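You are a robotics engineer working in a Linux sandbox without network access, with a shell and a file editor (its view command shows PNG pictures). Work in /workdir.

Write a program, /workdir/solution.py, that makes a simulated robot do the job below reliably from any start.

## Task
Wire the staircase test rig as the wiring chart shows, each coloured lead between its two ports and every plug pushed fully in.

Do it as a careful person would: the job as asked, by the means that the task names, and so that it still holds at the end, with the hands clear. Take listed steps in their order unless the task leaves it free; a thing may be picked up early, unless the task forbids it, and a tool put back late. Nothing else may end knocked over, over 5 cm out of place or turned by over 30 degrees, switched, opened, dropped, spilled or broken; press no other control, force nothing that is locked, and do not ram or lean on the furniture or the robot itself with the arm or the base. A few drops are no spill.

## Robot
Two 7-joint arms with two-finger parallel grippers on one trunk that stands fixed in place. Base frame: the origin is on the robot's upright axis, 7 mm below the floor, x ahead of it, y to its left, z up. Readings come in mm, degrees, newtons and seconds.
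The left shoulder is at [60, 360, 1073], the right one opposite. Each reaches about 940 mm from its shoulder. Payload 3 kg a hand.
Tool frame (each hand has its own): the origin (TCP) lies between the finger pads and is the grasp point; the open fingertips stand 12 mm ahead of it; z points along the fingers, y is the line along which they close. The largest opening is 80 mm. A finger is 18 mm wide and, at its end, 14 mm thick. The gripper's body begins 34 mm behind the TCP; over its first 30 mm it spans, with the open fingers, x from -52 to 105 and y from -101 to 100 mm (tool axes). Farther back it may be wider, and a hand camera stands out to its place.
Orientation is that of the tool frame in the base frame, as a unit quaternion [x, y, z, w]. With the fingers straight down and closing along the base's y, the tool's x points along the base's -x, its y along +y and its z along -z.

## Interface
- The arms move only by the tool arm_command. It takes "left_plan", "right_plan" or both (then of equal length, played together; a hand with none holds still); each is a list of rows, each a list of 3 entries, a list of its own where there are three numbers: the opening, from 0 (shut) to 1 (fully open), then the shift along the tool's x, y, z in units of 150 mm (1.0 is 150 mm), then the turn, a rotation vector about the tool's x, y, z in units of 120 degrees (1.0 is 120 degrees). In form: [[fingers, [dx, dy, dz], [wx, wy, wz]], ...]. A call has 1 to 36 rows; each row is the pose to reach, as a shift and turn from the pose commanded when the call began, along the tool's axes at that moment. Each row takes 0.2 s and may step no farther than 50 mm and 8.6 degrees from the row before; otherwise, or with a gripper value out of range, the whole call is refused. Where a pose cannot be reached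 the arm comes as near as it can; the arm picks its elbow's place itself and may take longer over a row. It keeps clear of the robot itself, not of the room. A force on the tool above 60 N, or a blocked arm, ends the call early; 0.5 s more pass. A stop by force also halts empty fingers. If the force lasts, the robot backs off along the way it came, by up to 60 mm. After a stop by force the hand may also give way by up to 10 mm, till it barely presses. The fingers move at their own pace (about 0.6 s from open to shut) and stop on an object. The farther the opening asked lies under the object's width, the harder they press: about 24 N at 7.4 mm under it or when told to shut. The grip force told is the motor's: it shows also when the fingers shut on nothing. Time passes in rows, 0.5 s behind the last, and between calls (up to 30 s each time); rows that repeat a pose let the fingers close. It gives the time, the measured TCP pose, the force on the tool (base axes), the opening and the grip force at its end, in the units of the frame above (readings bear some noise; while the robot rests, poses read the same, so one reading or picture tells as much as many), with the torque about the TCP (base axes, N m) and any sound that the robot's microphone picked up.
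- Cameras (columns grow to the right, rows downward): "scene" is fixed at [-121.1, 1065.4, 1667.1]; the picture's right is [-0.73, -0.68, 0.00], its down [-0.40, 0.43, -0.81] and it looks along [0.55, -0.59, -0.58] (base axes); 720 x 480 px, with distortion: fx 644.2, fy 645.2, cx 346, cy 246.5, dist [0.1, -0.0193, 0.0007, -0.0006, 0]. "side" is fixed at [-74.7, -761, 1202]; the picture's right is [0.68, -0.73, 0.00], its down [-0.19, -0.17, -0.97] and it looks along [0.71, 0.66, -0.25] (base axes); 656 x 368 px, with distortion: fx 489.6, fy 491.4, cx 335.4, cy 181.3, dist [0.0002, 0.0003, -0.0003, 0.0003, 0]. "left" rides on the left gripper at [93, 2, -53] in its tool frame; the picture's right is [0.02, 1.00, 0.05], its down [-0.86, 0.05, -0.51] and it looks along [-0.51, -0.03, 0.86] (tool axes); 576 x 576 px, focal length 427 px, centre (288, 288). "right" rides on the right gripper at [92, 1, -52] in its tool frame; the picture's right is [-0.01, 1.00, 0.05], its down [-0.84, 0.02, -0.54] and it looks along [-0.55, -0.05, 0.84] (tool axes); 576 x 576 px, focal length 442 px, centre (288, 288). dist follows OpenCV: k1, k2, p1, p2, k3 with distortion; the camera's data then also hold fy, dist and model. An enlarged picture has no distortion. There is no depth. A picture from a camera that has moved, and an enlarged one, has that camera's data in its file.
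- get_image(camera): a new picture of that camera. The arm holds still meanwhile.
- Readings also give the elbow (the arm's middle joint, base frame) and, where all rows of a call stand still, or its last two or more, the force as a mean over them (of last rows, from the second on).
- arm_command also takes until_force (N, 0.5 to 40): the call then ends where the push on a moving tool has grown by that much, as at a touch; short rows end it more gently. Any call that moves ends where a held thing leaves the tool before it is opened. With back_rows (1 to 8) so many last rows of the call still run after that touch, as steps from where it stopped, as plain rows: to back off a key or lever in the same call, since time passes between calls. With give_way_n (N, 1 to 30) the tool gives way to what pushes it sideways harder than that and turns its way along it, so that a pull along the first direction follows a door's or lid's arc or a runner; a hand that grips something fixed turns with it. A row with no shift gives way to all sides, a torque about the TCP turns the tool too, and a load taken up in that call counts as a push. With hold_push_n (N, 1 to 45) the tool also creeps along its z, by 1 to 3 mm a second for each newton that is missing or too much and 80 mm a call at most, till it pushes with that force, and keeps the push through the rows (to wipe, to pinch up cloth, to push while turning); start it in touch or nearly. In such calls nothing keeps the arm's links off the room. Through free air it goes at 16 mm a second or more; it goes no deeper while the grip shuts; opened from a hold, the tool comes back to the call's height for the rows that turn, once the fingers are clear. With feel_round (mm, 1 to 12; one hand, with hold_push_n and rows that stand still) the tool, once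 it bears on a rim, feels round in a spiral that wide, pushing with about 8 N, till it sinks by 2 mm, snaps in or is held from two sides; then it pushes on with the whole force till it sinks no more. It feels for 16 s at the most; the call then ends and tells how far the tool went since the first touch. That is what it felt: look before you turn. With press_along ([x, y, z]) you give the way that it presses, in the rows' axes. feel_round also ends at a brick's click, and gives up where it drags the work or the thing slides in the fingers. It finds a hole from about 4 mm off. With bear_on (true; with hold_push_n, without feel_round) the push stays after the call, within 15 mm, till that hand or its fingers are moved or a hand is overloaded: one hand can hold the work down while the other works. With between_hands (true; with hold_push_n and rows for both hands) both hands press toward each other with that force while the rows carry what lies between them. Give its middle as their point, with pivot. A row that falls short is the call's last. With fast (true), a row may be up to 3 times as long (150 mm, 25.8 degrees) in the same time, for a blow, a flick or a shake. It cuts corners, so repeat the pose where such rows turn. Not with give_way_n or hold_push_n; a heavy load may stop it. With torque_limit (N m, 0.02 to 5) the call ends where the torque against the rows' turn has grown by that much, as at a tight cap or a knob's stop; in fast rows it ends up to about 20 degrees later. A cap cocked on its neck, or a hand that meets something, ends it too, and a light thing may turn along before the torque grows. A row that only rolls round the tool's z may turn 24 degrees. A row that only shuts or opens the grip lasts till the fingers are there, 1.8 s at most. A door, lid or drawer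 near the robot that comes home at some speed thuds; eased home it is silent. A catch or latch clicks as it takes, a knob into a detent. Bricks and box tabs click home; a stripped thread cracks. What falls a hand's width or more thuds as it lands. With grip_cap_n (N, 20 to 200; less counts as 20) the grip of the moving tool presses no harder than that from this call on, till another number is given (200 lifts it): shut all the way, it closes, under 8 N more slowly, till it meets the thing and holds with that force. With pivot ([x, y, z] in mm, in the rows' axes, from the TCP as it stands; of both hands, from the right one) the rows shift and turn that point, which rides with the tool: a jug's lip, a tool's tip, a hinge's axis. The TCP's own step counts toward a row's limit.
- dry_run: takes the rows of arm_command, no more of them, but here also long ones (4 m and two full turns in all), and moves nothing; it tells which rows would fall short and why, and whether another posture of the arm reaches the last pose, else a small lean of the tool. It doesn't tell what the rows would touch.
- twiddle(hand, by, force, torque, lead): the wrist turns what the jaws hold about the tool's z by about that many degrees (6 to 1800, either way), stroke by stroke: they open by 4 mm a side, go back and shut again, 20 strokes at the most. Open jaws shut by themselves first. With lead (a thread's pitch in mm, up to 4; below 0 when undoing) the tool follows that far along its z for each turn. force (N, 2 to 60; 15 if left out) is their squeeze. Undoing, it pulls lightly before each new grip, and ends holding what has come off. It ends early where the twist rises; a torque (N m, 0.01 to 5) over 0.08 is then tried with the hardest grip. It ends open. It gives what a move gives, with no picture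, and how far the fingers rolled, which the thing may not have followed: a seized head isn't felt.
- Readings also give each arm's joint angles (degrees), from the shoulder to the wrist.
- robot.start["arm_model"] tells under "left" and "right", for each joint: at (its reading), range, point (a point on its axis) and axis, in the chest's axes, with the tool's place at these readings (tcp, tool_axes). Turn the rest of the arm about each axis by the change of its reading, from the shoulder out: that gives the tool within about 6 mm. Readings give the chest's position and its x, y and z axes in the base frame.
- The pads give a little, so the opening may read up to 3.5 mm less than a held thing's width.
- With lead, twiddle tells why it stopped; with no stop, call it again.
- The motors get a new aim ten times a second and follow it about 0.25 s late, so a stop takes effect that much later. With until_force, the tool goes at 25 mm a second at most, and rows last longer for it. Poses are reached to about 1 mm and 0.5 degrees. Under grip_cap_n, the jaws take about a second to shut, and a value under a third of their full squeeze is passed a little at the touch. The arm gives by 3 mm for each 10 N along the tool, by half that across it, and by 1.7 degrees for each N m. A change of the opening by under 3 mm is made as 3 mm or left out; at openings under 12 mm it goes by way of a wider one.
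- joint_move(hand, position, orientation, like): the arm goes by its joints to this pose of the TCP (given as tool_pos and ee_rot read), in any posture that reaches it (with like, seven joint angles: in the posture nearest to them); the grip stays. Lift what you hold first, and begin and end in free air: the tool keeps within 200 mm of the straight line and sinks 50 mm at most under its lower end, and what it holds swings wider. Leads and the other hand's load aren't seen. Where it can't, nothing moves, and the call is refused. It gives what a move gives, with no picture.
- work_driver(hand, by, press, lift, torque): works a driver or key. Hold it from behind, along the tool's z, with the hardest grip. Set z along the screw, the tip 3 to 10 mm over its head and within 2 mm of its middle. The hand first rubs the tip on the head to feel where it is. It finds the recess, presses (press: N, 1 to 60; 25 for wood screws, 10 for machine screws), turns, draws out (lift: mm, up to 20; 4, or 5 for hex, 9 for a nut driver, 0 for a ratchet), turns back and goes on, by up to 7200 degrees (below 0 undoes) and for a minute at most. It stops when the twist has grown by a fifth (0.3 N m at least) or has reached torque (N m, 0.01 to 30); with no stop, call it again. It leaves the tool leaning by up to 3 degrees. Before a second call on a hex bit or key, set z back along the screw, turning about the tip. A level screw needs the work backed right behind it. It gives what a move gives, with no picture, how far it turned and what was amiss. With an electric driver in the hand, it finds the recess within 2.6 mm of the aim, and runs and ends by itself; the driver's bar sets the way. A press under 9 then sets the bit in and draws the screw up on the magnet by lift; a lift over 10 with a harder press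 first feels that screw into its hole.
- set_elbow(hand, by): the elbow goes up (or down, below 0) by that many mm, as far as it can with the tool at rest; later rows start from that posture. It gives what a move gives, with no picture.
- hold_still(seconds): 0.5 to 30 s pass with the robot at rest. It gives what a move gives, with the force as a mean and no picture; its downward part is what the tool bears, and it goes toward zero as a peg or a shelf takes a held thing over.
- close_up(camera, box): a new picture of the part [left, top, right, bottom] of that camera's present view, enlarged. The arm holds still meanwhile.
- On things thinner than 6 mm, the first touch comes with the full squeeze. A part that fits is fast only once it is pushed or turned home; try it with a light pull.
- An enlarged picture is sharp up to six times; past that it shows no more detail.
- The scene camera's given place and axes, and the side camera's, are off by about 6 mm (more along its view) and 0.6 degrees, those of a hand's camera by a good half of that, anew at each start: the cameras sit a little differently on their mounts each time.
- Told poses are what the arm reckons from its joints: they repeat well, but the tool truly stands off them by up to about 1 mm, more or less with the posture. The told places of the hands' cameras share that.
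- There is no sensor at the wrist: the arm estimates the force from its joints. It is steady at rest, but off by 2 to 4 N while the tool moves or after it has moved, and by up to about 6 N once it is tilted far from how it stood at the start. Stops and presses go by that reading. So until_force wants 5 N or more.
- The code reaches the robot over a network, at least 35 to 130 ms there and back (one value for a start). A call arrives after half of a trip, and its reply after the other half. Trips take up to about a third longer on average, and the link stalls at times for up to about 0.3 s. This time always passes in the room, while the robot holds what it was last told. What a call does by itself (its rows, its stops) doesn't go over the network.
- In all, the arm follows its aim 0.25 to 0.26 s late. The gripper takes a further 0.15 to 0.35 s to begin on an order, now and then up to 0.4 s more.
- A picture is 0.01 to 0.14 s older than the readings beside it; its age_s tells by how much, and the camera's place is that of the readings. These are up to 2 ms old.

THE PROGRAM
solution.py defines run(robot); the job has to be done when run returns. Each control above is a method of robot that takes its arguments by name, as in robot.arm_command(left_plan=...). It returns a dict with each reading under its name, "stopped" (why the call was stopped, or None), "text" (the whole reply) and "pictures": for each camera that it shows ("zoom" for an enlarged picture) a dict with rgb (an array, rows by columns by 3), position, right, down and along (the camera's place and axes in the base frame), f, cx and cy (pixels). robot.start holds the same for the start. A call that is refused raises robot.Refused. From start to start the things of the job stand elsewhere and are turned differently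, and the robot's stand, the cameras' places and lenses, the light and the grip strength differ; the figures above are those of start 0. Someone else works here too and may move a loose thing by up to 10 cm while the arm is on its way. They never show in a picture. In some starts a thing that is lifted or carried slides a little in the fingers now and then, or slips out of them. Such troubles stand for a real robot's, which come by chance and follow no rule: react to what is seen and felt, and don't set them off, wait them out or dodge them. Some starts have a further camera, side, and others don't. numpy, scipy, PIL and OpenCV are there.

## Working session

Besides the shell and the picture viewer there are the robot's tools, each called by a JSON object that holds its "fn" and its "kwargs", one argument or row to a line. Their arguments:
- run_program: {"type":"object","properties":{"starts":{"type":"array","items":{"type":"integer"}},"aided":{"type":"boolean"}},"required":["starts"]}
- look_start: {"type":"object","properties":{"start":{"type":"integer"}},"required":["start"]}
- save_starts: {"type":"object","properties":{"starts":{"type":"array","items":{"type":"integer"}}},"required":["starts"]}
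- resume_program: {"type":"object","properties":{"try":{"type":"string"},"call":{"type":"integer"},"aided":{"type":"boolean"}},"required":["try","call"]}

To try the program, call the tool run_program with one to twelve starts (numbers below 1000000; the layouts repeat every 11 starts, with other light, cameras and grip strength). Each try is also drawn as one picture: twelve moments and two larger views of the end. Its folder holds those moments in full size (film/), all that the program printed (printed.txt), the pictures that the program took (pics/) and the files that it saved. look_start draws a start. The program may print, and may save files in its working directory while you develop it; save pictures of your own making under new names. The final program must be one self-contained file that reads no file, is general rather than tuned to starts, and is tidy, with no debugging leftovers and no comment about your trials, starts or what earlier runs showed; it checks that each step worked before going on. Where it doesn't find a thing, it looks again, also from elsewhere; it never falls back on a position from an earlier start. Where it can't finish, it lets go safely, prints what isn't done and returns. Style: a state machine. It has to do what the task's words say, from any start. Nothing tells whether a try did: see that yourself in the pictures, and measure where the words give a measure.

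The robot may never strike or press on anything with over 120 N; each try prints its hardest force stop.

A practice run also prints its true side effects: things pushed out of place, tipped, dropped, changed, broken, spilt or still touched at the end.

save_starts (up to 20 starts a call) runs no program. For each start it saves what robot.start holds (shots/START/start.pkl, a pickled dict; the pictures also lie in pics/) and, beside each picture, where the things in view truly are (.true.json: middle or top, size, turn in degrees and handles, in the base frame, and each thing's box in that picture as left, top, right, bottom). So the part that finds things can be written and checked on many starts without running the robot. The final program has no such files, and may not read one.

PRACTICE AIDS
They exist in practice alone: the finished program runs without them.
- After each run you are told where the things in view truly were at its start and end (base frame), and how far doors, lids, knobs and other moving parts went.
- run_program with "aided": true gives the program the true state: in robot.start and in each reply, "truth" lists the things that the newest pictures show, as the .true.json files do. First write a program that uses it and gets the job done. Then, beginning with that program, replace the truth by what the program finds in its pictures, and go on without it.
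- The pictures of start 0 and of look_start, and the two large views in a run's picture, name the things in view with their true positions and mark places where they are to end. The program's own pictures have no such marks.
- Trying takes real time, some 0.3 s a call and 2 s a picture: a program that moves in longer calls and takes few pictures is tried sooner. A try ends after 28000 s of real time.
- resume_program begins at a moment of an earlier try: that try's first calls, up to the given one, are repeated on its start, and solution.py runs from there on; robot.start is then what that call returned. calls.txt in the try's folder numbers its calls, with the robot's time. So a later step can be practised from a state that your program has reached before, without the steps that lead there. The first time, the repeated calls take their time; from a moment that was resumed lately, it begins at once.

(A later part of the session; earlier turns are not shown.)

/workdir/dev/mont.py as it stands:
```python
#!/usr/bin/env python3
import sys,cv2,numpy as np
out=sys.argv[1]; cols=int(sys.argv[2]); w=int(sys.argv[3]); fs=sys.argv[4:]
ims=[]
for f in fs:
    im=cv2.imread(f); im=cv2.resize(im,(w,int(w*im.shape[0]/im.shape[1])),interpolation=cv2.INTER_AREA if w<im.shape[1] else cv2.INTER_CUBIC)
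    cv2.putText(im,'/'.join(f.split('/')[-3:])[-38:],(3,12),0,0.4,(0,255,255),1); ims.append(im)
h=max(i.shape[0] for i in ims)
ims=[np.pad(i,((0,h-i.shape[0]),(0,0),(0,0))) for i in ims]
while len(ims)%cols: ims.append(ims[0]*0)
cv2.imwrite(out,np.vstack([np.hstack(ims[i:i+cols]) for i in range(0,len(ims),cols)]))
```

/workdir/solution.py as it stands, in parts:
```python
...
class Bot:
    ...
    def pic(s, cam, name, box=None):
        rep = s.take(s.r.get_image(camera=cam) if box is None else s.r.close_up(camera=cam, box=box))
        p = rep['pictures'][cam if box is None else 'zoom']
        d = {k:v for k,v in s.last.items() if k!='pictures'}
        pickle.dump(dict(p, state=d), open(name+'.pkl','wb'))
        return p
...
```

View /workdir/tmp/m.png

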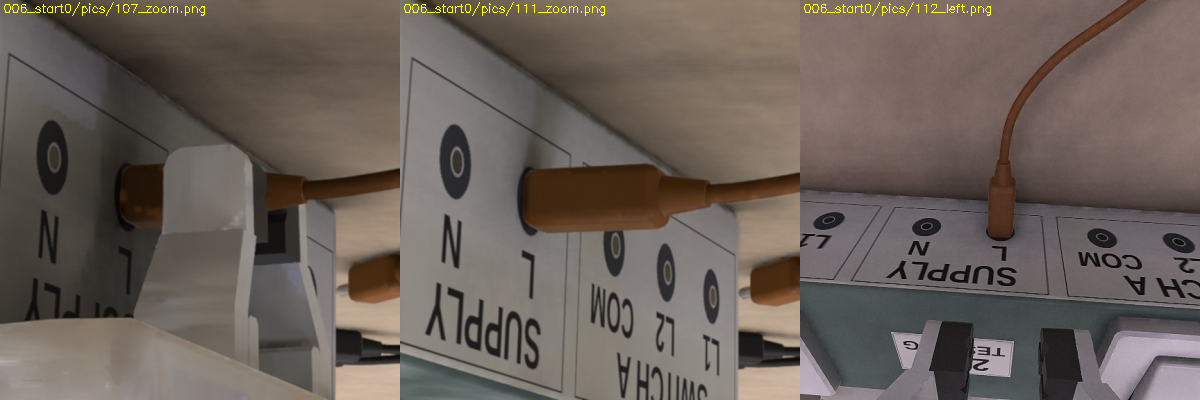

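```bash
cd /workdir; df -h . | tail -1; cat runs/006_start0/pics/111_zoom.json; echo; mkdir -p src; cat > src/10_base.py <<'E'
import itertools

import cv2
import numpy as np
from scipy import ndimage, optimize
from scipy.spatial.transform import Rotation

SIDE = {"left": 1, "right": -1}
OTHER = {"left": "right", "right": "left"}
UP = np.array([0.0, 0.0, 1.0])

# The robot (mm, degrees).
SHOULDER = np.array([60.0, 360.0, 1073.0])
CAMERA_AT = np.array([93.0, 0.0, -53.0])
CAMERA_LEAN = 31.0
FULL_OPENING = 80.0

# The rig at scale 1. Its frame: origin amid the ports, x into the face, y to the left, z up.
PORT_Y = np.array([191.0, 153.0, 115.0, 63.7, 25.7, -25.7, -63.7, -101.7, -153.0, -191.0])
PORT_HEIGHT = 29.0
DISC_RADIUS = 7.3
RING_RADII = (2.3, 2.9)
BENCH_GUESS = 740.0


class Trouble(Exception):
    """A step did not work out."""


def heading(yaw, pitch=0.0):
    yaw, pitch = np.radians([yaw, pitch])
    return np.array([np.cos(yaw) * np.cos(pitch), np.sin(yaw) * np.cos(pitch), np.sin(pitch)])


def yaw_of(vector):
    return float(np.degrees(np.arctan2(vector[1], vector[0])))


def wrap(angle):
    return (angle + 180.0) % 360.0 - 180.0


class Frame:
    """A place and three axes (the columns of a matrix) in the base frame."""

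    def __init__(self, origin, axes):
        self.origin = np.array(origin, float)
        self.axes = np.array(axes, float)

    @staticmethod
    def pointing(origin, yaw, pitch=0.0):
        return Frame(origin, Rotation.from_euler("ZY", [yaw, -pitch], degrees=True).as_matrix())

    def to_base(self, local):
        return self.origin + np.asarray(local, float) @ self.axes.T

    def to_local(self, points):
        return (np.asarray(points, float) - self.origin) @ self.axes


class Pose(Frame):
    """A tool pose: fingers down, camera behind, facing `yaw`, the fingertips swung ahead by `tilt`."""

    def __init__(self, origin, yaw, tilt=0.0, roll=0.0):
        turn = Rotation.from_euler("ZXY", [yaw, roll, 180.0 - tilt], degrees=True)
        super().__init__(origin, turn.as_matrix())
        self.yaw, self.tilt, self.roll = yaw, tilt, roll

    @property
    def angles(self):
        return np.array([self.yaw, self.tilt, self.roll])

    def shifted(self, by):
        return Pose(self.origin + by, *self.angles)

    def at_height(self, z):
        return self.shifted((z - self.origin[2]) * UP)

    def towards(self, goal, step, turn=8.0):
        """Evenly spaced poses up to the goal."""
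        shift, swing = goal.origin - self.origin, goal.angles - self.angles
        count = int(max(1, np.ceil(np.linalg.norm(shift) / step), np.ceil(np.linalg.norm(swing) / turn)))
        return [Pose(self.origin + shift * k / count, *(self.angles + swing * k / count))
                for k in range(1, count + 1)]


def viewpoint(eye, target, below=0.0):
    """The tool pose whose camera, at `eye`, has the target `below` degrees under the picture's middle."""
    sight = np.asarray(target, float) - eye
    from_down = np.degrees(np.arctan2(np.hypot(*sight[:2]), -sight[2]))
    pose = Pose(eye, yaw_of(sight), from_down - CAMERA_LEAN - below)
    return pose.shifted(-pose.axes @ CAMERA_AT)


class Picture(Frame):
    """A hand camera's picture; `mount` corrects the told place (mm) and axes (degrees)."""

    def __init__(self, data, mount):
        told = np.column_stack([data["right"], data["down"], data["along"]])
        super().__init__(data["position"] + told @ mount[:3],
                         told @ Rotation.from_rotvec(mount[3:], degrees=True).as_matrix())
        self.data, self.rgb, self.f = data, data["rgb"], data["f"]
        self.centre = np.array([data["cx"], data["cy"]]) - 0.5

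    def project(self, points):
        local = self.to_local(points)
        return self.centre + self.f * local[..., :2] / np.maximum(local[..., 2:], 1.0)

    def on_plane(self, pixels, point, normal=UP):
        flat = (np.asarray(pixels, float) - self.centre) / self.f
        rays = flat @ self.axes[:, :2].T + self.axes[:, 2]
        return self.origin + rays * ((point - self.origin) @ normal / (rays @ normal))[..., None]

    def resample(self, image, points, outside=0):
        """The image's values at a grid of points in space."""
        pixels = np.clip(self.project(points), -1e4, 1e4).astype(np.float32)
        return cv2.remap(image, pixels, None, cv2.INTER_LINEAR, borderValue=outside)

    def grey(self):
        return self.rgb.astype(np.float32).mean(axis=2)


class Arm:
    """One arm with its gripper and camera."""

    def __init__(self, robot, name, readings):
        self.robot, self.name, self.readings = robot, name, readings
        self.side = SIDE[name]
        self.shoulder = SHOULDER * [1, self.side, 1]
        self.mount = np.zeros(6)
        self.asked_opening = FULL_OPENING
        self.last_yaw = 0.0

    def call(self, control, **arguments):
        reply = getattr(self.robot, control)(**arguments)
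        self.readings.update(reply)
        return reply

    @property
    def opening(self):
        return self.readings[self.name + "_opening"]

    @property
    def force(self):
        return np.array(self.readings[self.name + "_wrist_force"])

    @property
    def pose(self):
        yaw, roll, pitch = Rotation.from_quat(self.readings[self.name + "_ee_rot"]).as_euler("ZXY", degrees=True)
        yaw = self.last_yaw + wrap(yaw - self.last_yaw)
        return Pose(self.readings[self.name + "_tool_pos"], yaw, wrap(180.0 - pitch), roll)

    def rows(self, poses):
        here = self.pose
        return [[self.asked_opening / FULL_OPENING, (here.to_local(pose.origin) / 150.0).tolist(),
                 (Rotation.from_matrix(here.axes.T @ pose.axes).as_rotvec(degrees=True) / 120.0).tolist()]
                for pose in poses]

    def path(self, goals, step, turn):
        poses = [self.pose]
        for goal in goals:
            poses += poses[-1].towards(goal, step, turn)
        return poses[1:]

    def move(self, *goals, step=40.0, turn=7.0, **options):
        """Goes through the poses in straight lines. Gives why it was stopped, or None."""
        poses = self.path(goals, step, turn)
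        for first in range(0, len(poses), 36):
            part = poses[first:first + 36]
            reply = self.call("arm_command", **{self.name + "_plan": self.rows(part)}, **options)
            here = self.pose
            self.last_yaw = min(part, key=lambda pose: abs(wrap(pose.yaw - here.yaw))).yaw
            if reply["stopped"]:
                return reply["stopped"]
        return None

    def can_follow(self, *goals):
        reply = self.robot.dry_run(**{self.name + "_plan": self.rows(self.path(goals, 150.0, 30.0)[:36])})
        return "fall short" not in reply["text"]

    def set_fingers(self, opening):
        self.asked_opening = opening
        self.move(self.pose)
        return self.opening

    def look(self):
        return Picture(self.call("get_image", camera=self.name)["pictures"][self.name], self.mount)

    def look_closer(self, view, point, radius):
        """An enlarged picture of what lies within `radius` of a point in the present view."""
        size = view.rgb.shape[0]
        half = int(np.clip(view.f * radius / view.to_local(point)[2], size / 12, size / 2))
        col, row = np.clip(view.project(point), half, size - half).astype(int).tolist()
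        reply = self.call("close_up", camera=self.name, box=[col - half, row - half, col + half, row + half])
        return Picture(reply["pictures"]["zoom"], self.mount)


E
cat > src/20_rig.py <<'E'
class Rig(Frame):
    """The test rig's port face."""

    def __init__(self, origin, yaw, scale):
        super().__init__(origin, Frame.pointing(origin, yaw).axes)
        self.yaw, self.scale = yaw, scale
        self.inward, self.leftward = self.axes[:, 0], self.axes[:, 1]
        self.ports = self.origin + np.outer(PORT_Y * scale, self.leftward)
        self.bench = self.origin[2] - PORT_HEIGHT * scale


def peak_offset(before, at, after):
    return 0.5 * (before - after) / min(before - 2 * at + after, -1e-9)


def find_discs(picture, rig, middle, half_size, per_mm, least):
    """Pixels of the dark port discs that show on a patch of the rig's face, the best first."""
    across, up = (np.arange(-half, half, 1 / per_mm) for half in half_size)
    grid = middle + across[None, :, None] * rig.leftward + up[:, None, None] * UP
    grey = picture.grey()
    face = picture.resample(grey, grid, float(np.median(grey)))
    reach = int(1.4 * DISC_RADIUS * per_mm)
    radius = np.hypot(*np.mgrid[-reach:reach + 1, -reach:reach + 1]) / (per_mm * rig.scale)
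    pattern = (radius > DISC_RADIUS) + 0.7 * ((radius > RING_RADII[0]) & (radius < RING_RADII[1]))
    pattern = cv2.GaussianBlur(pattern.astype(np.float32), (0, 0), 0.4 * per_mm)
    match = cv2.matchTemplate(face, pattern, cv2.TM_CCOEFF_NORMED)
    depth = cv2.matchTemplate(face, pattern, cv2.TM_CCOEFF) / (pattern.var() * pattern.size)
    match[depth < 10] = 0
    peaks = (match == ndimage.maximum_filter(match, 2 * reach)) & (match > least)
    found = []
    for row, col in sorted(np.argwhere(peaks[1:-1, 1:-1]) + 1, key=lambda at: -match[tuple(at)])[:40]:
        y = across[col + reach] + peak_offset(*match[row, col - 1:col + 2]) / per_mm
        z = up[row + reach] + peak_offset(*match[row - 1:row + 2, col]) / per_mm
        found.append(picture.project(middle + y * rig.leftward + z * UP))
    return np.reshape(found, (-1, 2))


def find_rig(picture, target):
    """The rig, roughly, from the spacing of its ports in a picture aimed at `target`; or None."""
    facing = Rig(target, yaw_of(target - picture.origin), 1.0)
    spots = picture.on_plane(find_discs(picture, facing, target, (330, 130), 1.5, 0.6), target)
    best, best_score = None, 6.0
    for a, b in itertools.permutations(spots, 2):
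        length, yaw = np.linalg.norm(a - b), yaw_of(a - b) - 90.0
        if length < 180 or abs(wrap(yaw)) > 50:
            continue
        for i, j in itertools.combinations(range(len(PORT_Y)), 2):
            scale = length / (PORT_Y[i] - PORT_Y[j])
            if 0.8 < scale < 1.25:
                ports = a + np.outer(PORT_Y - PORT_Y[i], (a - b) * scale / length)
                miss = np.linalg.norm(ports[:, None] - spots, axis=2).min(axis=1)
                score = np.clip(1 - (miss / 4.0) ** 2, 0, 1).sum()
                if score > best_score:
                    best, best_score = Rig((ports[0] + ports[-1]) / 2, wrap(yaw), scale), score
    return best


def sight_ports(picture, rig):
    """The ports that show in a picture: their numbers and pixels."""
    pixels = find_discs(picture, rig, rig.origin, (240, 40), 3.0, 0.8)
    if not len(pixels):
        return np.zeros(0, int), pixels
    offsets = picture.on_plane(pixels, rig.origin, rig.inward)[:, None] - rig.ports
    numbers = np.linalg.norm(offsets, axis=2).argmin(axis=1)
    offsets = offsets[np.arange(len(pixels)), numbers]
    rim = picture.f * 1.5 * DISC_RADIUS / picture.to_local(rig.ports[numbers])[:, 2:]
    good = np.linalg.norm(offsets - np.median(offsets, axis=0), axis=1) < 9
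    good &= np.all((pixels > rim) & (pixels < picture.rgb.shape[0] - rim), axis=1)
    return numbers[good], pixels[good]


def adjust(rig, sightings):
    """Fits the rig and the camera's seat on its mount to all sightings. Also gives the error left (mm)."""
    def errors(values):
        ports = Rig(values[:3], *values[3:5]).ports
        parts = []
        for data, numbers, pixels in sightings:
            picture = Picture(data, values[5:])
            mm_per_pixel = picture.to_local(ports[numbers])[:, 2:] / picture.f
            parts.append(((picture.project(ports[numbers]) - pixels) * mm_per_pixel).ravel())
        return np.concatenate(parts)

    def weighted(values):
        return np.r_[errors(values) / 0.5, (values[4] - 1) / 0.03, values[5:8] / 4.0, values[8:] / 0.4]

    fit = optimize.least_squares(weighted, np.r_[rig.origin, rig.yaw, rig.scale, np.zeros(6)],
                                 loss="soft_l1", f_scale=2.0, x_scale="jac").x
    return Rig(fit[:3], *fit[3:5]), fit[5:], float(np.sqrt(np.mean(errors(fit) ** 2)))


E
cat > dev/survey.py <<'E'
import pickle
def run(robot):
    readings=dict(robot.start); arms={n:Arm(robot,n,readings) for n in SIDE}
    out={'truth':robot.start.get('truth')}
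    def keep(name,pic):
        cv2.imwrite(name+'.png',pic.rgb[...,::-1]); out[name]={k:v for k,v in pic.data.items() if k!='rgb'}
        out[name]['state']={k:v for k,v in readings.items() if k not in('pictures','arm_model','text')}
    park=lambda a: Pose([450,a.side*470,1050],0)
    for a in arms.values(): a.move(park(a))
    rig=None
    for name,y in (('left',-20),('right',-200),('left',200)):
        a=arms[name]; T=np.array([740,y,BENCH_GUESS+PORT_HEIGHT])
        a.move(viewpoint(np.array([400,y+a.side*40,1000.]),T)); pic=a.look(); keep(f'find{y}',pic)
        rig=find_rig(pic,T)
        if rig: break
        a.move(park(a))
    print('rig',rig.origin,rig.yaw,rig.scale)
    for a in (a,arms[OTHER[a.name]]):
        s=a.side; S=[]
        for k,(eye,aim,below) in enumerate([((-300,60,200),20,0),((-170,280,130),110,0),((-100,110,170),110,5),((-170,-70,130),70,0),((-185,10,55),10,22),((-185,130,55),130,22)]):
            g=viewpoint(rig.to_base(np.array(eye)*[1,s,1]),rig.to_base([0,s*aim,0]),below)
            st=a.move(g,g); pic=a.look(); keep(f'{a.name}_cal{k}',pic)
            S.append((pic.data,*sight_ports(pic,rig)))
            rig,a.mount,e=adjust(rig,S)
            print(a.name,k,st,np.round(a.pose.origin-g.origin,1),sorted(S[-1][1].tolist()),rig.origin.round(1),round(rig.yaw,2),round(rig.scale,4),a.mount.round(2),round(e,2))
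        out[a.name]=dict(rig=(rig.origin,rig.yaw,rig.scale),mount=a.mount)
        g=Pose(rig.to_base([-90,s*130,0]),rig.yaw,15); a.move(g); a.set_fingers(0); keep(a.name+'_shut',a.look())
        a.move(g.at_height(rig.bench+8),step=2,until_force=6); print('touch',a.pose.origin[2]-rig.bench); out[a.name]['touch']=a.pose.origin[2]
        a.asked_opening=80; a.move(g.at_height(rig.bench+150))
        if s>0:
            a.move(viewpoint(rig.to_base([-200,40,300]),rig.to_base([300,0,200]),5)); keep('chart',a.look())
        a.move(viewpoint(rig.to_base([-190,s*390,390]),rig.to_base([10,s*390,-29]),5)); keep(a.name+'_over',a.look())
        print(readings[a.name+'_joint angles'])
        a.move(viewpoint(rig.to_base([-110,s*330,190]),rig.to_base([40,s*330,-29]),0)); keep(a.name+'_near',a.look())
        a.move(park(a))
    pickle.dump(out,open('out.pkl','wb'))
    print(' '*3000)
E
cat src/10_base.py src/20_rig.py dev/survey.py > solution.py
python3 - <<'E'
import pickle,numpy as np,time
from solution import *
d=pickle.load(open('runs/004_start0/v0.pkl','rb')); p=Picture(d,np.zeros(6))
t=time.time(); r=find_rig(p,np.array([740,100,769.])); print(r.origin,r.yaw,r.scale,time.time()-t)
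S=[];m=np.zeros(6)
for n in 'v0 v1 v2 v3 v4 shut'.split():
    d=pickle.load(open(f'runs/004_start0/{n}.pkl','rb')); S.append((d,*sight_ports(Picture(d,m),r))); r,m,e=adjust(r,S); print(S[-1][1],r.origin.round(1),r.yaw,r.scale,m.round(2),e)
E
```

```text
/dev/vda        252G  1.6G   80G   2% /
{"position": [637.0, -249.2, 858.4], "right": [-0.9875, 0.1532, -0.0357], "down": [0.0283, 0.3966, 0.9176], "along": [0.1547, 0.9052, -0.396], "f": 2649.1, "cx": 246.0, "cy": -264.0, "age_s": 0.028}
[735.52971862  86.11120989 769.        ] 12.49611788542893 1.0642498125295787 0.0672602653503418
[3 2 4 0 5 1 6 9 8 7] [714.8  86.5 783.5] 12.652177954504213 0.9998188265871787 [ 0.   -0.   -0.   -0.01 -0.06 -0.08] 0.050264545819609756
[4 3 1 2 5 6 7 8 0 9] [726.8  85.3 775.9] 12.67232399909989 1.0313503764538363 [-0.63  1.41  2.26  0.14 -0.09 -0.11] 0.06994356020803141
[4 3 2 0 1] [726.9  86.  780.9] 12.777077024251852 1.0213860681754812 [-0.67  5.74  3.39  0.15 -0.06 -0.18] 0.05650120821954936
[4 5 6 3 2] [726.9  85.9 778.9] 12.957622921990842 1.0194081914790007 [-1.43  4.06  5.09  0.16  0.05 -0.29] 0.08800177004611058
[9 8 6 7 4 5] [726.7  85.9 778.6] 12.879089037491548 1.0153987893958236 [-1.98  4.25  6.05  0.24  0.11 -0.25] 0.1645616182036608
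[4 3 1 0 2] [726.7  85.8 778. ] 12.868935758309926 1.0151863923283606 [-2.04  3.89  6.42  0.26  0.11 -0.26] 0.15478570853760268
```

{"fn": "run_program", "kwargs": {
  "starts": [1,2,4,9],
  "aided": true
}}

```text
start 1: the program ran to its end; ended at 66 s after 50 calls; force stops 0; side effects: none; picture: runs/007_start1/film.png
truly, at the start (base frame, mm): brown test lead middle [769.0, 257.0, 749.0]; brown plug middle [862.0, 198.0, 751.0], turned -132.0 degrees; brown plug middle [846.0, 179.0, 751.0], turned -127.0 degrees; black test lead middle [665.0, 402.0, 747.0]; black plug middle [777.0, 409.0, 751.0], turned -98.0 degrees; black plug middle [771.0, 365.0, 751.0], turned -98.0 degrees; yellow test lead middle [775.0, 277.0, 749.0]; yellow plug middle [883.0, 302.0, 751.0], turned -87.0 degrees; yellow plug middle [883.0, 282.0, 751.0], turned -76.0 degrees; red test lead middle [822.0, -350.0, 747.0]; red plug middle [933.0, -334.0, 751.0], turned -117.0 degrees; red plug middle [913.0, -374.0, 751.0], turned -117.0 degrees; blue test lead middle [819.0, -434.0, 747.0]; blue plug middle [930.0, -433.0, 751.0], turned -101.0 degrees; blue plug middle [922.0, -476.0, 751.0], turned -101.0 degrees; right test rig rocker middle [791.0, -162.0, 823.0], turned to -6.0 degrees (shut -6.0, open 6.0)
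truly, at the end (base frame, mm): brown test lead middle [769.0, 257.0, 749.0]; brown plug middle [862.0, 198.0, 751.0], turned -132.0 degrees; brown plug middle [846.0, 179.0, 751.0], turned -127.0 degrees; black test lead middle [665.0, 402.0, 747.0]; black plug middle [777.0, 409.0, 751.0], turned -98.0 degrees; black plug middle [771.0, 365.0, 751.0], turned -98.0 degrees; yellow test lead middle [775.0, 277.0, 749.0]; yellow plug middle [883.0, 302.0, 751.0], turned -87.0 degrees; yellow plug middle [883.0, 282.0, 751.0], turned -76.0 degrees; red test lead middle [822.0, -350.0, 747.0]; red plug middle [933.0, -334.0, 751.0], turned -117.0 degrees; red plug middle [913.0, -374.0, 751.0], turned -117.0 degrees; blue test lead middle [819.0, -434.0, 747.0]; blue plug middle [930.0, -433.0, 751.0], turned -101.0 degrees; blue plug middle [922.0, -476.0, 751.0], turned -101.0 degrees
truly, parts that move: right test rig rocker turns from -6 (shut) to 6 (open) degrees: -6 at the start, -6 to -6 on the way, -6 at the end; left test rig rocker turns from -6 (shut) to 6 (open) degrees: -6 at the start, -6 to -6 on the way, -6 at the end

start 2: the program ran to its end; ended at 68 s after 50 calls; force stops 0; side effects: none; picture: runs/007_start2/film.png
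truly, at the start (base frame, mm): brown test lead middle [666.0, 187.0, 742.0]; brown plug middle [764.0, 132.0, 746.0], turned -130.0 degrees; brown plug middle [735.0, 99.0, 746.0], turned -130.0 degrees; black test lead middle [707.0, 366.0, 742.0]; black plug middle [815.0, 337.0, 746.0], turned -116.0 degrees; black plug middle [795.0, 298.0, 746.0], turned -116.0 degrees; yellow test lead middle [803.0, 214.0, 742.0]; yellow plug middle [911.0, 185.0, 746.0], turned -117.0 degrees; yellow plug middle [891.0, 145.0, 746.0], turned -117.0 degrees; red test lead middle [777.0, -513.0, 748.0]; red plug middle [875.0, -464.0, 746.0], turned -75.0 degrees; red plug middle [887.0, -507.0, 746.0], turned -75.0 degrees; blue test lead middle [701.0, -462.0, 742.0]; blue plug middle [797.0, -519.0, 746.0], turned -132.0 degrees; blue plug middle [768.0, -552.0, 746.0], turned -132.0 degrees; right test rig rocker middle [751.0, -230.0, 819.0], turned to -6.0 degrees (shut -6.0, open 6.0)
truly, at the end (base frame, mm): brown test lead middle [666.0, 187.0, 742.0]; brown plug middle [764.0, 132.0, 746.0], turned -130.0 degrees; brown plug middle [735.0, 99.0, 746.0], turned -130.0 degrees; black test lead middle [707.0, 366.0, 742.0]; black plug middle [815.0, 337.0, 746.0], turned -116.0 degrees; black plug middle [795.0, 298.0, 746.0], turned -116.0 degrees; yellow test lead middle [803.0, 214.0, 742.0]; yellow plug middle [911.0, 185.0, 746.0], turned -117.0 degrees; yellow plug middle [891.0, 145.0, 746.0], turned -117.0 degrees; red test lead middle [777.0, -513.0, 748.0]; red plug middle [875.0, -464.0, 746.0], turned -75.0 degrees; red plug middle [887.0, -507.0, 746.0], turned -75.0 degrees; blue test lead middle [701.0, -462.0, 742.0]; blue plug middle [797.0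, -519.0, 746.0], turned -132.0 degrees; blue plug middle [768.0, -552.0, 746.0], turned -132.0 degrees; right test rig rocker middle [751.0, -230.0, 819.0], turned to -6.0 degrees (shut -6.0, open 6.0)
truly, parts that move: right test rig rocker turns from -6 (shut) to 6 (open) degrees: -6 at the start, -6 to -6 on the way, -6 at the end; left test rig rocker turns from -6 (shut) to 6 (open) degrees: -6 at the start, -6 to -6 on the way, -6 at the end

start 4: the program ran to its end; ended at 66 s after 50 calls; force stops 0; side effects: none; picture: runs/007_start4/film.png
truly, at the start (base frame, mm): brown test lead middle [744.0, 121.0, 739.0]; brown plug middle [851.0, 153.0, 743.0], turned -85.0 degrees; brown plug middle [855.0, 109.0, 743.0], turned -85.0 degrees; black test lead middle [656.0, 345.0, 739.0]; black plug middle [766.0, 366.0, 743.0], turned -90.0 degrees; black plug middle [765.0, 322.0, 743.0], turned -90.0 degrees; yellow test lead middle [738.0, 241.0, 739.0]; yellow plug middle [849.0, 248.0, 743.0], turned -98.0 degrees; yellow plug middle [843.0, 204.0, 743.0], turned -98.0 degrees; red test lead middle [800.0, -494.0, 742.0]; red plug middle [902.0, -449.0, 743.0], turned -82.0 degrees; red plug middle [909.0, -493.0, 743.0], turned -82.0 degrees; blue test lead middle [652.0, -474.0, 739.0]; blue plug middle [762.0, -459.0, 743.0], turned -94.0 degrees; blue plug middle [759.0, -503.0, 743.0], turned -94.0 degrees; right test rig rocker middle [756.0, -218.0, 815.0], turned to -6.0 degrees (shut -6.0, open 6.0)
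truly, at the end (base frame, mm): brown test lead middle [744.0, 121.0, 739.0]; brown plug middle [851.0, 153.0, 743.0], turned -85.0 degrees; brown plug middle [855.0, 109.0, 743.0], turned -85.0 degrees; black test lead middle [656.0, 345.0, 739.0]; black plug middle [766.0, 366.0, 743.0], turned -90.0 degrees; black plug middle [765.0, 322.0, 743.0], turned -90.0 degrees; yellow test lead middle [738.0, 241.0, 739.0]; yellow plug middle [849.0, 248.0, 743.0], turned -98.0 degrees; yellow plug middle [843.0, 204.0, 743.0], turned -98.0 degrees; red test lead middle [800.0, -494.0, 742.0]; red plug middle [902.0, -449.0, 743.0], turned -82.0 degrees; red plug middle [909.0, -493.0, 743.0], turned -82.0 degrees; blue test lead middle [652.0, -474.0, 739.0]; blue plug middle [762.0, -459.0, 743.0], turned -94.0 degrees; blue plug middle [759.0, -503.0, 743.0], turned -94.0 degrees
truly, parts that move: right test rig rocker turns from -6 (shut) to 6 (open) degrees: -6 at the start, -6 to -6 on the way, -6 at the end; left test rig rocker turns from -6 (shut) to 6 (open) degrees: -6 at the start, -6 to -6 on the way, -6 at the end

start 9: the program ran to its end; ended at 65 s after 50 calls; force stops 0; side effects: none; picture: runs/007_start9/film.png
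truly, at the start (base frame, mm): brown test lead middle [819.0, 203.0, 738.0]; brown plug middle [927.0, 181.0, 741.0], turned -113.0 degrees; brown plug middle [913.0, 140.0, 741.0], turned -113.0 degrees; black test lead middle [810.0, 396.0, 738.0]; black plug middle [921.0, 393.0, 741.0], turned -103.0 degrees; black plug middle [912.0, 351.0, 741.0], turned -103.0 degrees; yellow test lead middle [788.0, 238.0, 739.0]; yellow plug middle [880.0, 296.0, 741.0], turned -74.0 degrees; yellow plug middle [901.0, 253.0, 741.0], turned -71.0 degrees; red test lead middle [687.0, -384.0, 738.0]; red plug middle [797.0, -371.0, 741.0], turned -95.0 degrees; red plug middle [793.0, -415.0, 741.0], turned -95.0 degrees; blue test lead middle [757.0, -567.0, 738.0]; blue plug middle [850.0, -506.0, 741.0], turned -68.0 degrees; blue plug middle [866.0, -546.0, 741.0], turned -68.0 degrees; right test rig rocker middle [807.0, -161.0, 813.0], turned to -6.0 degrees (shut -6.0, open 6.0)
truly, at the end (base frame, mm): brown test lead middle [819.0, 203.0, 738.0]; brown plug middle [927.0, 181.0, 741.0], turned -113.0 degrees; brown plug middle [913.0, 140.0, 741.0], turned -113.0 degrees; black test lead middle [810.0, 396.0, 738.0]; black plug middle [921.0, 393.0, 741.0], turned -103.0 degrees; black plug middle [912.0, 351.0, 741.0], turned -103.0 degrees; yellow test lead middle [788.0, 238.0, 739.0]; yellow plug middle [880.0, 296.0, 741.0], turned -74.0 degrees; yellow plug middle [901.0, 253.0, 741.0], turned -71.0 degrees; red test lead middle [687.0, -384.0, 738.0]; red plug middle [797.0, -371.0, 741.0], turned -95.0 degrees; red plug middle [793.0, -415.0, 741.0], turned -95.0 degrees; blue test lead middle [757.0, -567.0, 738.0]; blue plug middle [850.0, -506.0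, 741.0], turned -68.0 degrees; blue plug middle [866.0, -546.0, 741.0], turned -68.0 degrees
truly, parts that move: right test rig rocker turns from -6 (shut) to 6 (open) degrees: -6 at the start, -6 to -6 on the way, -6 at the end; left test rig rocker turns from -6 (shut) to 6 (open) degrees: -6 at the start, -6 to -6 on the way, -6 at the end
```

```bash
cd /workdir; for s in 1 2 4 9; do grep -E "^(rig|touch|left [35]|right [35])" runs/007_start$s/printed.txt | cut -c1-200; done; dev/mont.py tmp/m.png 4 400 $(for s in 1 2 4 9; do for n in left_over right_over left_near chart; do echo runs/007_start$s/$n.png; done; done)
```

```text
rig [757.78298688 -99.52748662 769.        ] -2.125847887405399 1.0586533846652941
left 3 None [-0.4  0.7  0.7] [0, 1, 2, 3, 4, 5, 6] [745.1 -96.5 773.7] -1.92 1.0075 [-2.18 -2.78  7.04  0.12 -0.   -0.14] 0.06
left 5 None [ 0.1 -0.7  1.2] [0, 1, 2, 3, 4] [745.  -96.5 773.6] -1.94 1.0085 [-2.04 -2.71  6.83  0.15 -0.02 -0.13] 0.09
touch 14.57177451663108
right 0 None [-0.4  0.1  1. ] [0, 1, 2, 3, 4, 5, 6, 7, 8, 9] [745.1 -91.6 772. ] -1.57 0.9998 [-0.   -0.    0.   -0.04  0.12  0.25] 0.06
right 1 None [ 0.3 -0.8  0. ] [0, 1, 2, 3, 4, 5, 6, 7, 8, 9] [745.4 -96.9 770.7] -1.9 1.003 [-4.11 -0.97 -1.05 -0.02 -0.1   0.42] 0.05
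right 2 None [0.4 0.8 0. ] [5, 6, 7, 8, 9] [745.1 -96.8 772.6] -1.93 1.0052 [-3.8   0.97 -2.91  0.03 -0.13  0.45] 0.05
right 3 None [-0.6 -0.3  0.3] [3, 4, 5, 6, 7, 8, 9] [744.8 -96.8 772.4] -1.9 1.0055 [-3.67  0.76 -3.24  0.03 -0.13  0.43] 0.08
right 4 None [ 0.2 -0.2 -0.1] [4, 5, 6] [744.7 -96.7 772.2] -1.84 1.0076 [-4.06  0.75 -3.87  0.05 -0.05  0.42] 0.09
right 5 None [-0.7  0.1 -1.5] [5, 7, 8] [744.7 -96.7 772.2] -1.85 1.0079 [-4.01  0.74 -3.94  0.05 -0.06  0.41] 0.1
touch 15.682534791516218
rig [ 708.65738824 -159.07196825  769.        ] -7.45788957932092 0.9979400117438304
left 3 None [-0.1  0.  -0.2] [0, 1, 2, 3, 4, 5, 6] [ 711.2 -160.4  768.3] -6.83 1.013 [ 3.05 -0.72 -2.53 -0.1  -0.2  -0.39] 0.1
left 5 None [-0.2  0.2 -0.5] [1, 2, 4] [ 711.1 -160.4  768.2] -6.86 1.0141 [ 3.2  -0.75 -2.85 -0.09 -0.23 -0.37] 0.11
touch 15.002312836249871
right 0 None [-0.6 -0.  -0.2] [0, 1, 2, 3, 4, 5, 6, 7, 8, 9] [ 709.  -157.5  768.1] -6.77 0.9998 [-0.    0.   -0.   -0.01  0.04  0.07] 0.05
right 1 None [ 0.3 -0.5  0.7] [0, 1, 2, 3, 4, 5, 6, 7, 8, 9] [ 711.5 -159.8  765.6] -6.96 1.0107 [-1.96 -0.62 -0.67  0.   -0.06  0.18] 0.06
right 2 None [-0.7  1.1  0.3] [4, 5, 6, 7, 8, 9] [ 711.  -159.7  767.9] -6.95 1.0145 [-1.77  1.65 -3.64  0.08 -0.05  0.2 ] 0.07
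right 3 None [ 0.8 -0.3 -0.1] [3, 4, 5, 6, 7, 8, 9] [ 711.2 -159.9  768.1] -6.91 1.0142 [-2.04  2.05 -3.62  0.09 -0.04  0.16] 0.1
right 4 None [-0.  -1.2  0.6] [2, 4, 5, 6] [ 711.2 -159.8  768.1] -6.9 1.0146 [-2.14  2.01 -3.7   0.09 -0.02  0.16] 0.1
right 5 None [0.1 0.4 0.2] [5, 7, 8] [ 711.2 -159.9  768. ] -6.91 1.0143 [-2.15  2.03 -3.56  0.09 -0.02  0.17] 0.1
touch 15.075686587360565
rig [ 709.53096828 -151.14489691  769.        ] -4.99745015270679 1.0060400310068538
left 3 None [ 1.  -0.3  0. ] [0, 1, 2, 3, 4, 5, 6] [ 714.6 -149.9  765.5] -5.13 1.0089 [-0.76  0.1   3.86  0.05  0.39  0.1 ] 0.08
left 5 None [ 0.2 -0.6 -0.1] [0, 1, 2, 4] [ 714.6 -149.9  765.5] -5.14 1.0091 [-0.54  0.09  3.86  0.05  0.34  0.09] 0.1
touch 14.62935699737045
right 0 None [-1.3  0.2 -0.1] [0, 1, 2, 3, 4, 5, 6, 7, 8, 9] [ 708.6 -147.4  765.7] -4.97 0.9998 [ 0.   -0.    0.   -0.    0.03  0.04] 0.05
right 1 None [ 1.  -0.5  0.3] [0, 1, 2, 3, 4, 5, 6, 7, 8, 9] [ 713.7 -148.8  763.9] -5.07 1.0122 [-1.25  0.32  0.68 -0.17 -0.05  0.09] 0.05
right 2 None [-0.   0.3  0.7] [5, 6, 7, 8, 9] [ 714.5 -149.2  764.9] -5.05 1.0068 [-1.91  1.36  2.78 -0.2   0.    0.07] 0.04
right 3 None [-0.1  0.4  0.1] [3, 4, 5, 6, 7, 8, 9] [ 714.2 -149.3  765.1] -4.98 1.008 [-2.18  1.22  1.87 -0.23  0.04  0.03] 0.1
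right 4 None [ 0.3 -0.3  0.1] [4, 5, 6] [ 714.2 -149.3  765.1] -5.0 1.0079 [-2.19  1.18  1.93 -0.24  0.04  0.04] 0.1
right 5 None [-0.6 -0.4  0.3] [6, 7, 8, 9] [ 714.2 -149.3  765.3] -4.99 1.0076 [-2.12  1.17  1.96 -0.27  0.04  0.03] 0.11
touch 14.818417071252725
rig [748.89819223 -90.35661825 769.        ] 0.7052601748991947 0.9577004577975882
left 3 None [-1.1 -0.   0. ] [0, 1, 2, 3, 4, 5, 6] [758.  -98.5 763.2] 0.67 0.9942 [-1.06 -2.22 -3.01 -0.35 -0.48  0.16] 0.15
left 5 None [-0.  -0.3 -0.9] [0, 1, 2, 4] [757.9 -98.6 762.8] 0.63 0.9973 [-0.67 -2.3  -3.94 -0.32 -0.55  0.16] 0.16
touch 15.482269028773771
right 0 None [ 0.1 -0.1 -0. ] [0, 1, 2, 3, 4, 5, 6, 7, 8, 9] [759.  -96.4 767.6] 0.95 0.9997 [-0.   -0.   -0.   -0.02  0.12  0.18] 0.06
right 1 None [ 0.7 -0.2  0.1] [0, 1, 2, 3, 4, 5, 6, 7, 8, 9] [760.9 -98.6 767.1] 0.67 1.0056 [-1.96 -0.61 -0.6  -0.18  0.02  0.31] 0.06
right 2 None [-0.3  0.1 -0.9] [5, 6, 7, 8, 9] [760.9 -98.6 765.7] 0.69 1.0055 [-1.97 -2.05  0.32 -0.22  0.02  0.3 ] 0.08
right 3 None [-0.2  0.   0.8] [3, 4, 5, 6, 7, 8, 9] [760.5 -97.6 763.9] 0.52 1.0034 [-0.33 -3.06  1.91 -0.13 -0.08  0.44] 0.09
right 4 None [-0.5  0.2 -0.7] [4, 5, 6] [760.6 -97.7 764. ] 0.48 1.0022 [-0.14 -3.05  2.33 -0.16 -0.11  0.46] 0.11
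right 5 None [ 0.3 -0.6  0.1] [5, 6, 7, 8, 9] [760.6 -97.7 764.2] 0.48 1.0 [-0.18 -2.87  2.94 -0.15 -0.09  0.48] 0.18
touch 14.608637519899162
```

View /workdir/tmp/m.png

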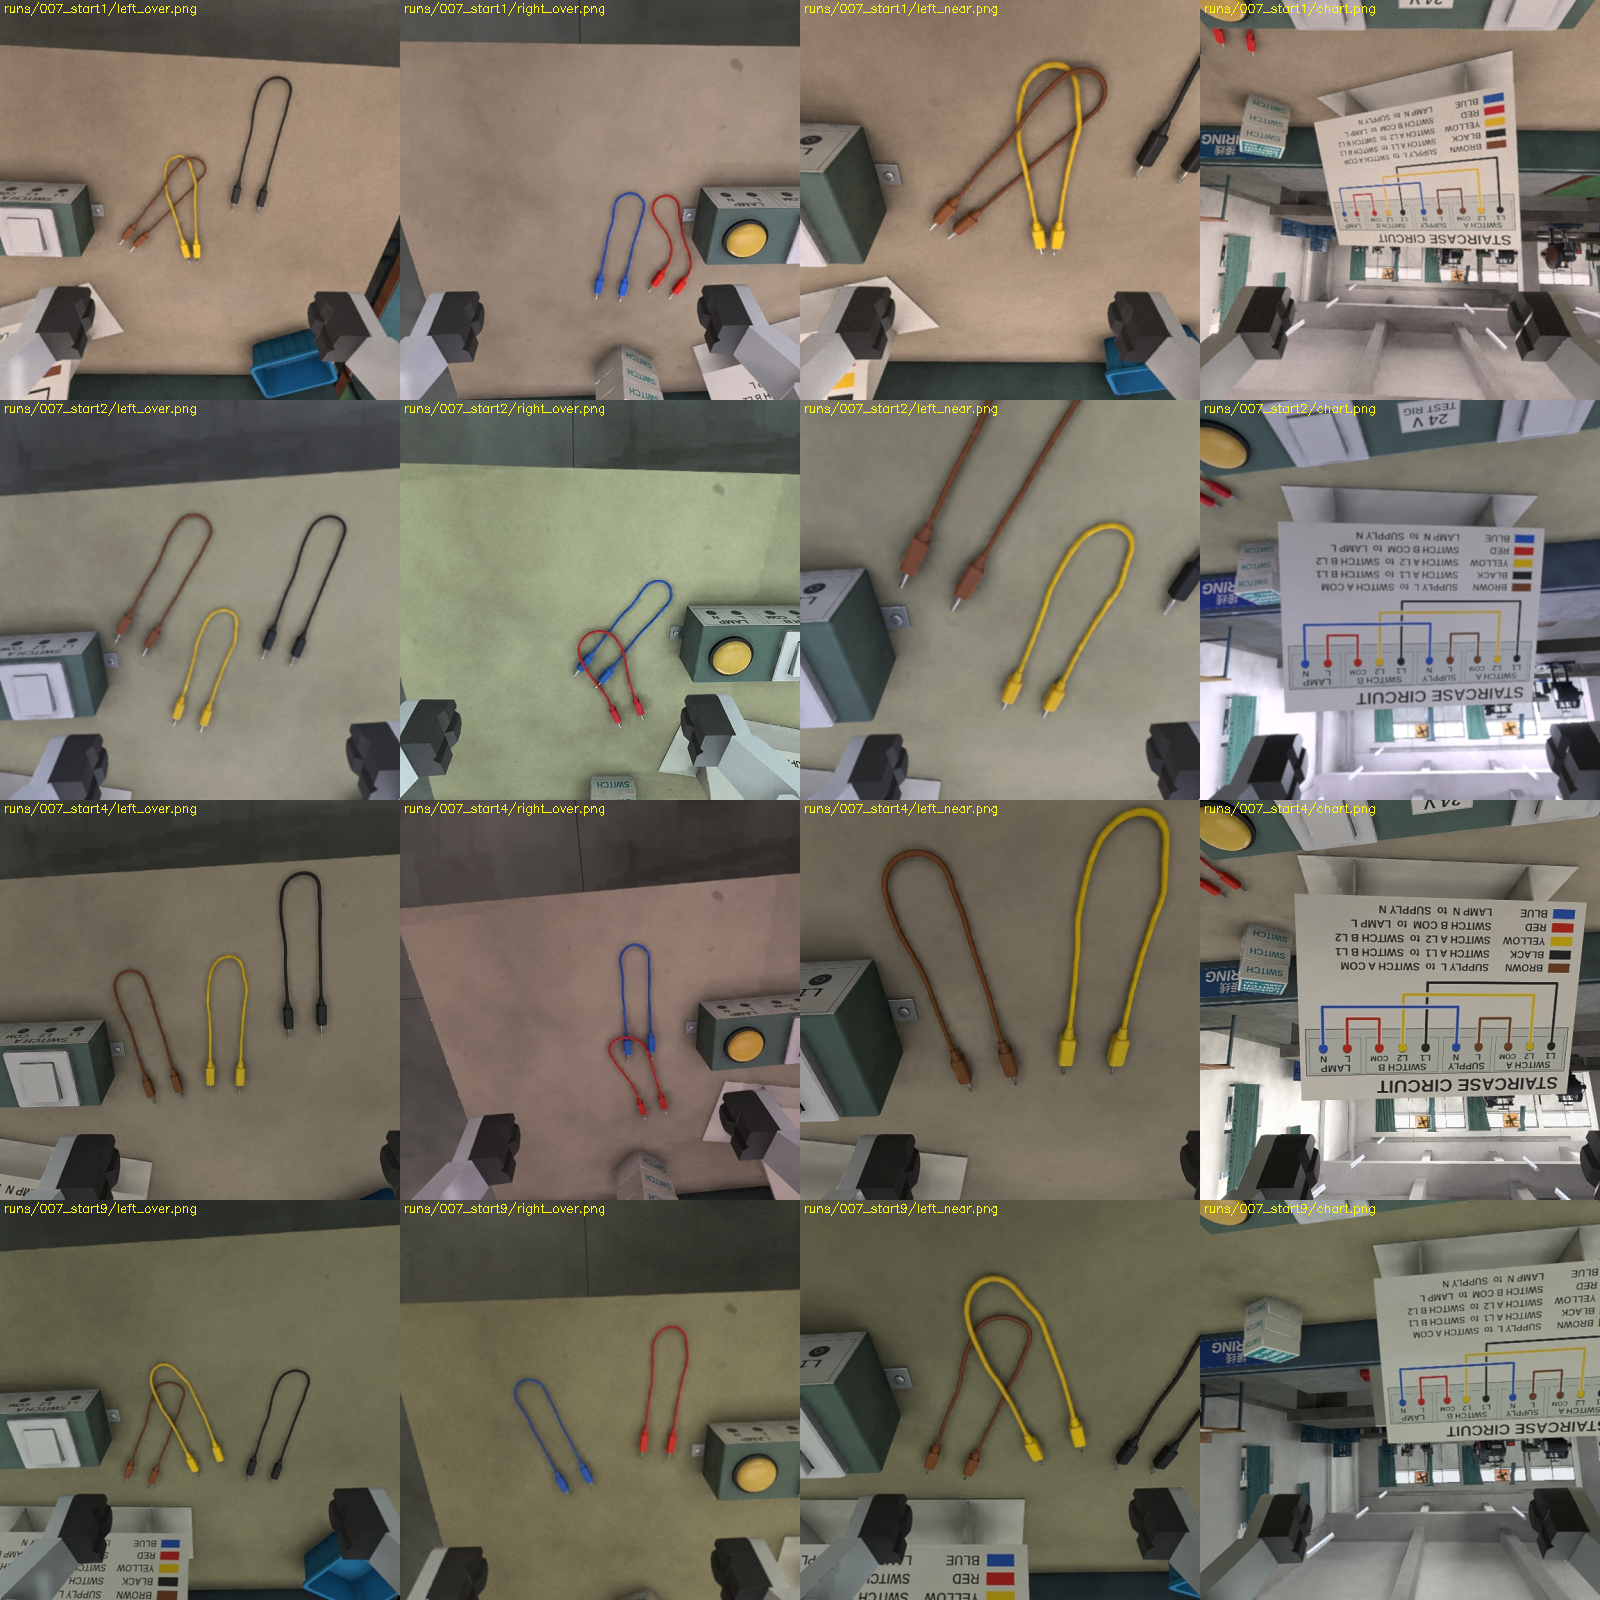

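```bash
cd /workdir; cat > dev/data.py <<'E'
import pickle,glob,json,sys,os
sys.path.insert(0,'/workdir')
exec(''.join(open(f).read() for f in sorted(glob.glob('/workdir/src/*.py'))))
def survey(run,name,hand=None):
    o=pickle.load(open(f'{run}/out.pkl','rb')); hand=hand or ('right' if name.startswith('right') else 'left')
    d=dict(o[name],rgb=cv2.imread(f'{run}/{name}.png')[...,::-1].copy())
    return Picture(d,o[hand]['mount']),Rig(*o[hand]['rig']),o
E
cat > tmp/col.py <<'E'
exec(open('dev/data.py').read())
np.set_printoptions(precision=2,suppress=True,linewidth=200)
for s in (1,2,4,9):
  for h in SIDE:
    run=f'runs/007_start{s}'
    p,rig,o=survey(run,h+'_cal0'); pts=rig.to_base(np.array([[[0,y,z] for y in (PORT_Y[1:]+PORT_Y[:-1])/2+5] for z in (-5,0,5)]))
    w=np.median(p.resample(p.rgb,pts).reshape(-1,3),axis=0); w=w/w.mean()
    p,rig,o=survey(run,h+'_over')
    tab=np.median(p.rgb[200:400,100:480].reshape(-1,3),axis=0)/w
    line=f'{s} {h[0]} f{p.f:.0f} w{w} tab{tab.round()} '
    seen=set()
    for t in o[h+'_over']['state']['truth']:
        if 'plug' in t['name'] and t['name'] not in seen and (t['centre'][1]>0)==(h=='left'):
            c=np.array(t['centre'])+[0,0,5]; u=p.project(c).round().astype(int)
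            seen.add(t['name']); v=np.median(p.rgb[u[1]-2:u[1]+3,u[0]-2:u[0]+3].reshape(-1,3),axis=0)/w
            line+=f" {t['name'][:3]}{v/tab.mean()}"
    print(line)
print([ (round(p['left']['f']),round(p['right']['f'])) for p in (pickle.load(open(f'shots/{i}/start.pkl','rb'))['pictures'] for i in range(20))])
for i in range(0,20,2):
    s=pickle.load(open(f'shots/{i}/start.pkl','rb')); a=Arm(None,'left',s); p=s['pictures']['left']; print(a.pose.to_local(p['position']).round(), p['along']@a.pose.axes,end=' ')
# plug shape from the seated plug
d=pickle.load(open('runs/006_start0/rend2.pkl','rb')); p=Picture(d,np.zeros(6)); rig=Rig([727.1,85.3,777],12.9,1.015)
px=find_discs(p,rig,rig.ports[4],(20,20),6,.6); print(px); e=p.on_plane(px[0],rig.ports[4],p.axes[:,2])-rig.ports[4]; print(e)
g=rig.ports[3]+e+np.arange(-55,10,.1)[None,:,None]*rig.inward+np.arange(15,-15,-.1)[:,None,None]*UP
a=p.resample(p.rgb,g)
d=pickle.load(open('runs/003_start0/d.pkl','rb')); p=Picture(d,np.array([-2.6,3.13,7.21,.23,.16,-.25]))
g=np.array([673,399,753.6])+np.arange(-32.5,32.5,.1)[None,:,None]*heading(-8)+np.arange(15,-15,-.1)[:,None,None]*heading(82)
b=p.resample(p.rgb,g); im=np.vstack([a,b]).copy()
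for x in range(0,650,50): im[:,x]=im[:,x]//2+100
for y in range(0,600,50): im[y]=im[y]//2+100
cv2.imwrite('tmp/m.png',cv2.resize(im[...,::-1],None,fx=1.5,fy=1.5))
E
python3 tmp/col.py
```

```text
1 l f393 w[1.09 1.01 0.91] tab[147. 136. 127.]  bro[0.99 0.63 0.47] bla[0.44 0.44 0.49] yel[1.69 1.45 0.34]
1 r f446 w[1.05 1.   0.95] tab[145. 133. 124.]  red[1.66 0.4  0.37] blu[0.39 0.75 1.7 ]
2 l f468 w[0.99 0.99 1.02] tab[141. 138. 117.]  bro[0.87 0.56 0.44] bla[0.39 0.4  0.44] yel[1.64 1.34 0.37]
2 r f434 w[0.96 1.06 0.98] tab[159. 151. 134.]  red[1.31 0.34 0.43] blu[0.34 0.64 1.25]
4 l f469 w[1.05 1.03 0.92] tab[106. 100.  96.]  bro[0.89 0.59 0.41] bla[0.39 0.39 0.44] yel[1.72 1.47 0.36]
4 r f377 w[1.09 0.97 0.94] tab[120. 112. 108.]  red[1.25 0.31 0.31] blu[0.36 0.69 1.49]
9 l f445 w[1.02 1.05 0.93] tab[102.  97.  83.]  bro[1.12 0.67 0.46] bla[0.42 0.41 0.46] yel[2.13 1.74 0.29]
9 r f419 w[1.07 1.04 0.89] tab[108. 104.  91.]  red[1.77 0.54 0.49] blu[0.46 0.82 1.73]
[(427, 442), (393, 446), (468, 434), (434, 466), (469, 377), (443, 376), (414, 445), (428, 448), (422, 374), (445, 419), (463, 378), (373, 372), (394, 397), (418, 452), (430, 373), (396, 407), (374, 426), (396, 380), (420, 417), (452, 464)]
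[ 94.   1. -54.] [-0.51 -0.03  0.86] [ 92.  -5. -54.] [-0.5  -0.03  0.86] [ 92.  -6. -52.] [-0.53 -0.06  0.85] [ 84.   4. -48.] [-0.6   0.01  0.8 ] [ 87.  -3. -51.] [-0.55  0.05  0.83] [ 84.  -6. -49.] [-0.58  0.01  0.81] [ 89.   2. -49.] [-0.55 -0.    0.84] [ 86.  -3. -52.] [-0.53  0.06  0.85] [ 89.  -4. -50.] [-0.62  0.03  0.78] [ 89.   3. -54.] [-0.53  0.04  0.85] [[ 80.04 232.36]]
[-2.02 -0.02 -0.84]
```

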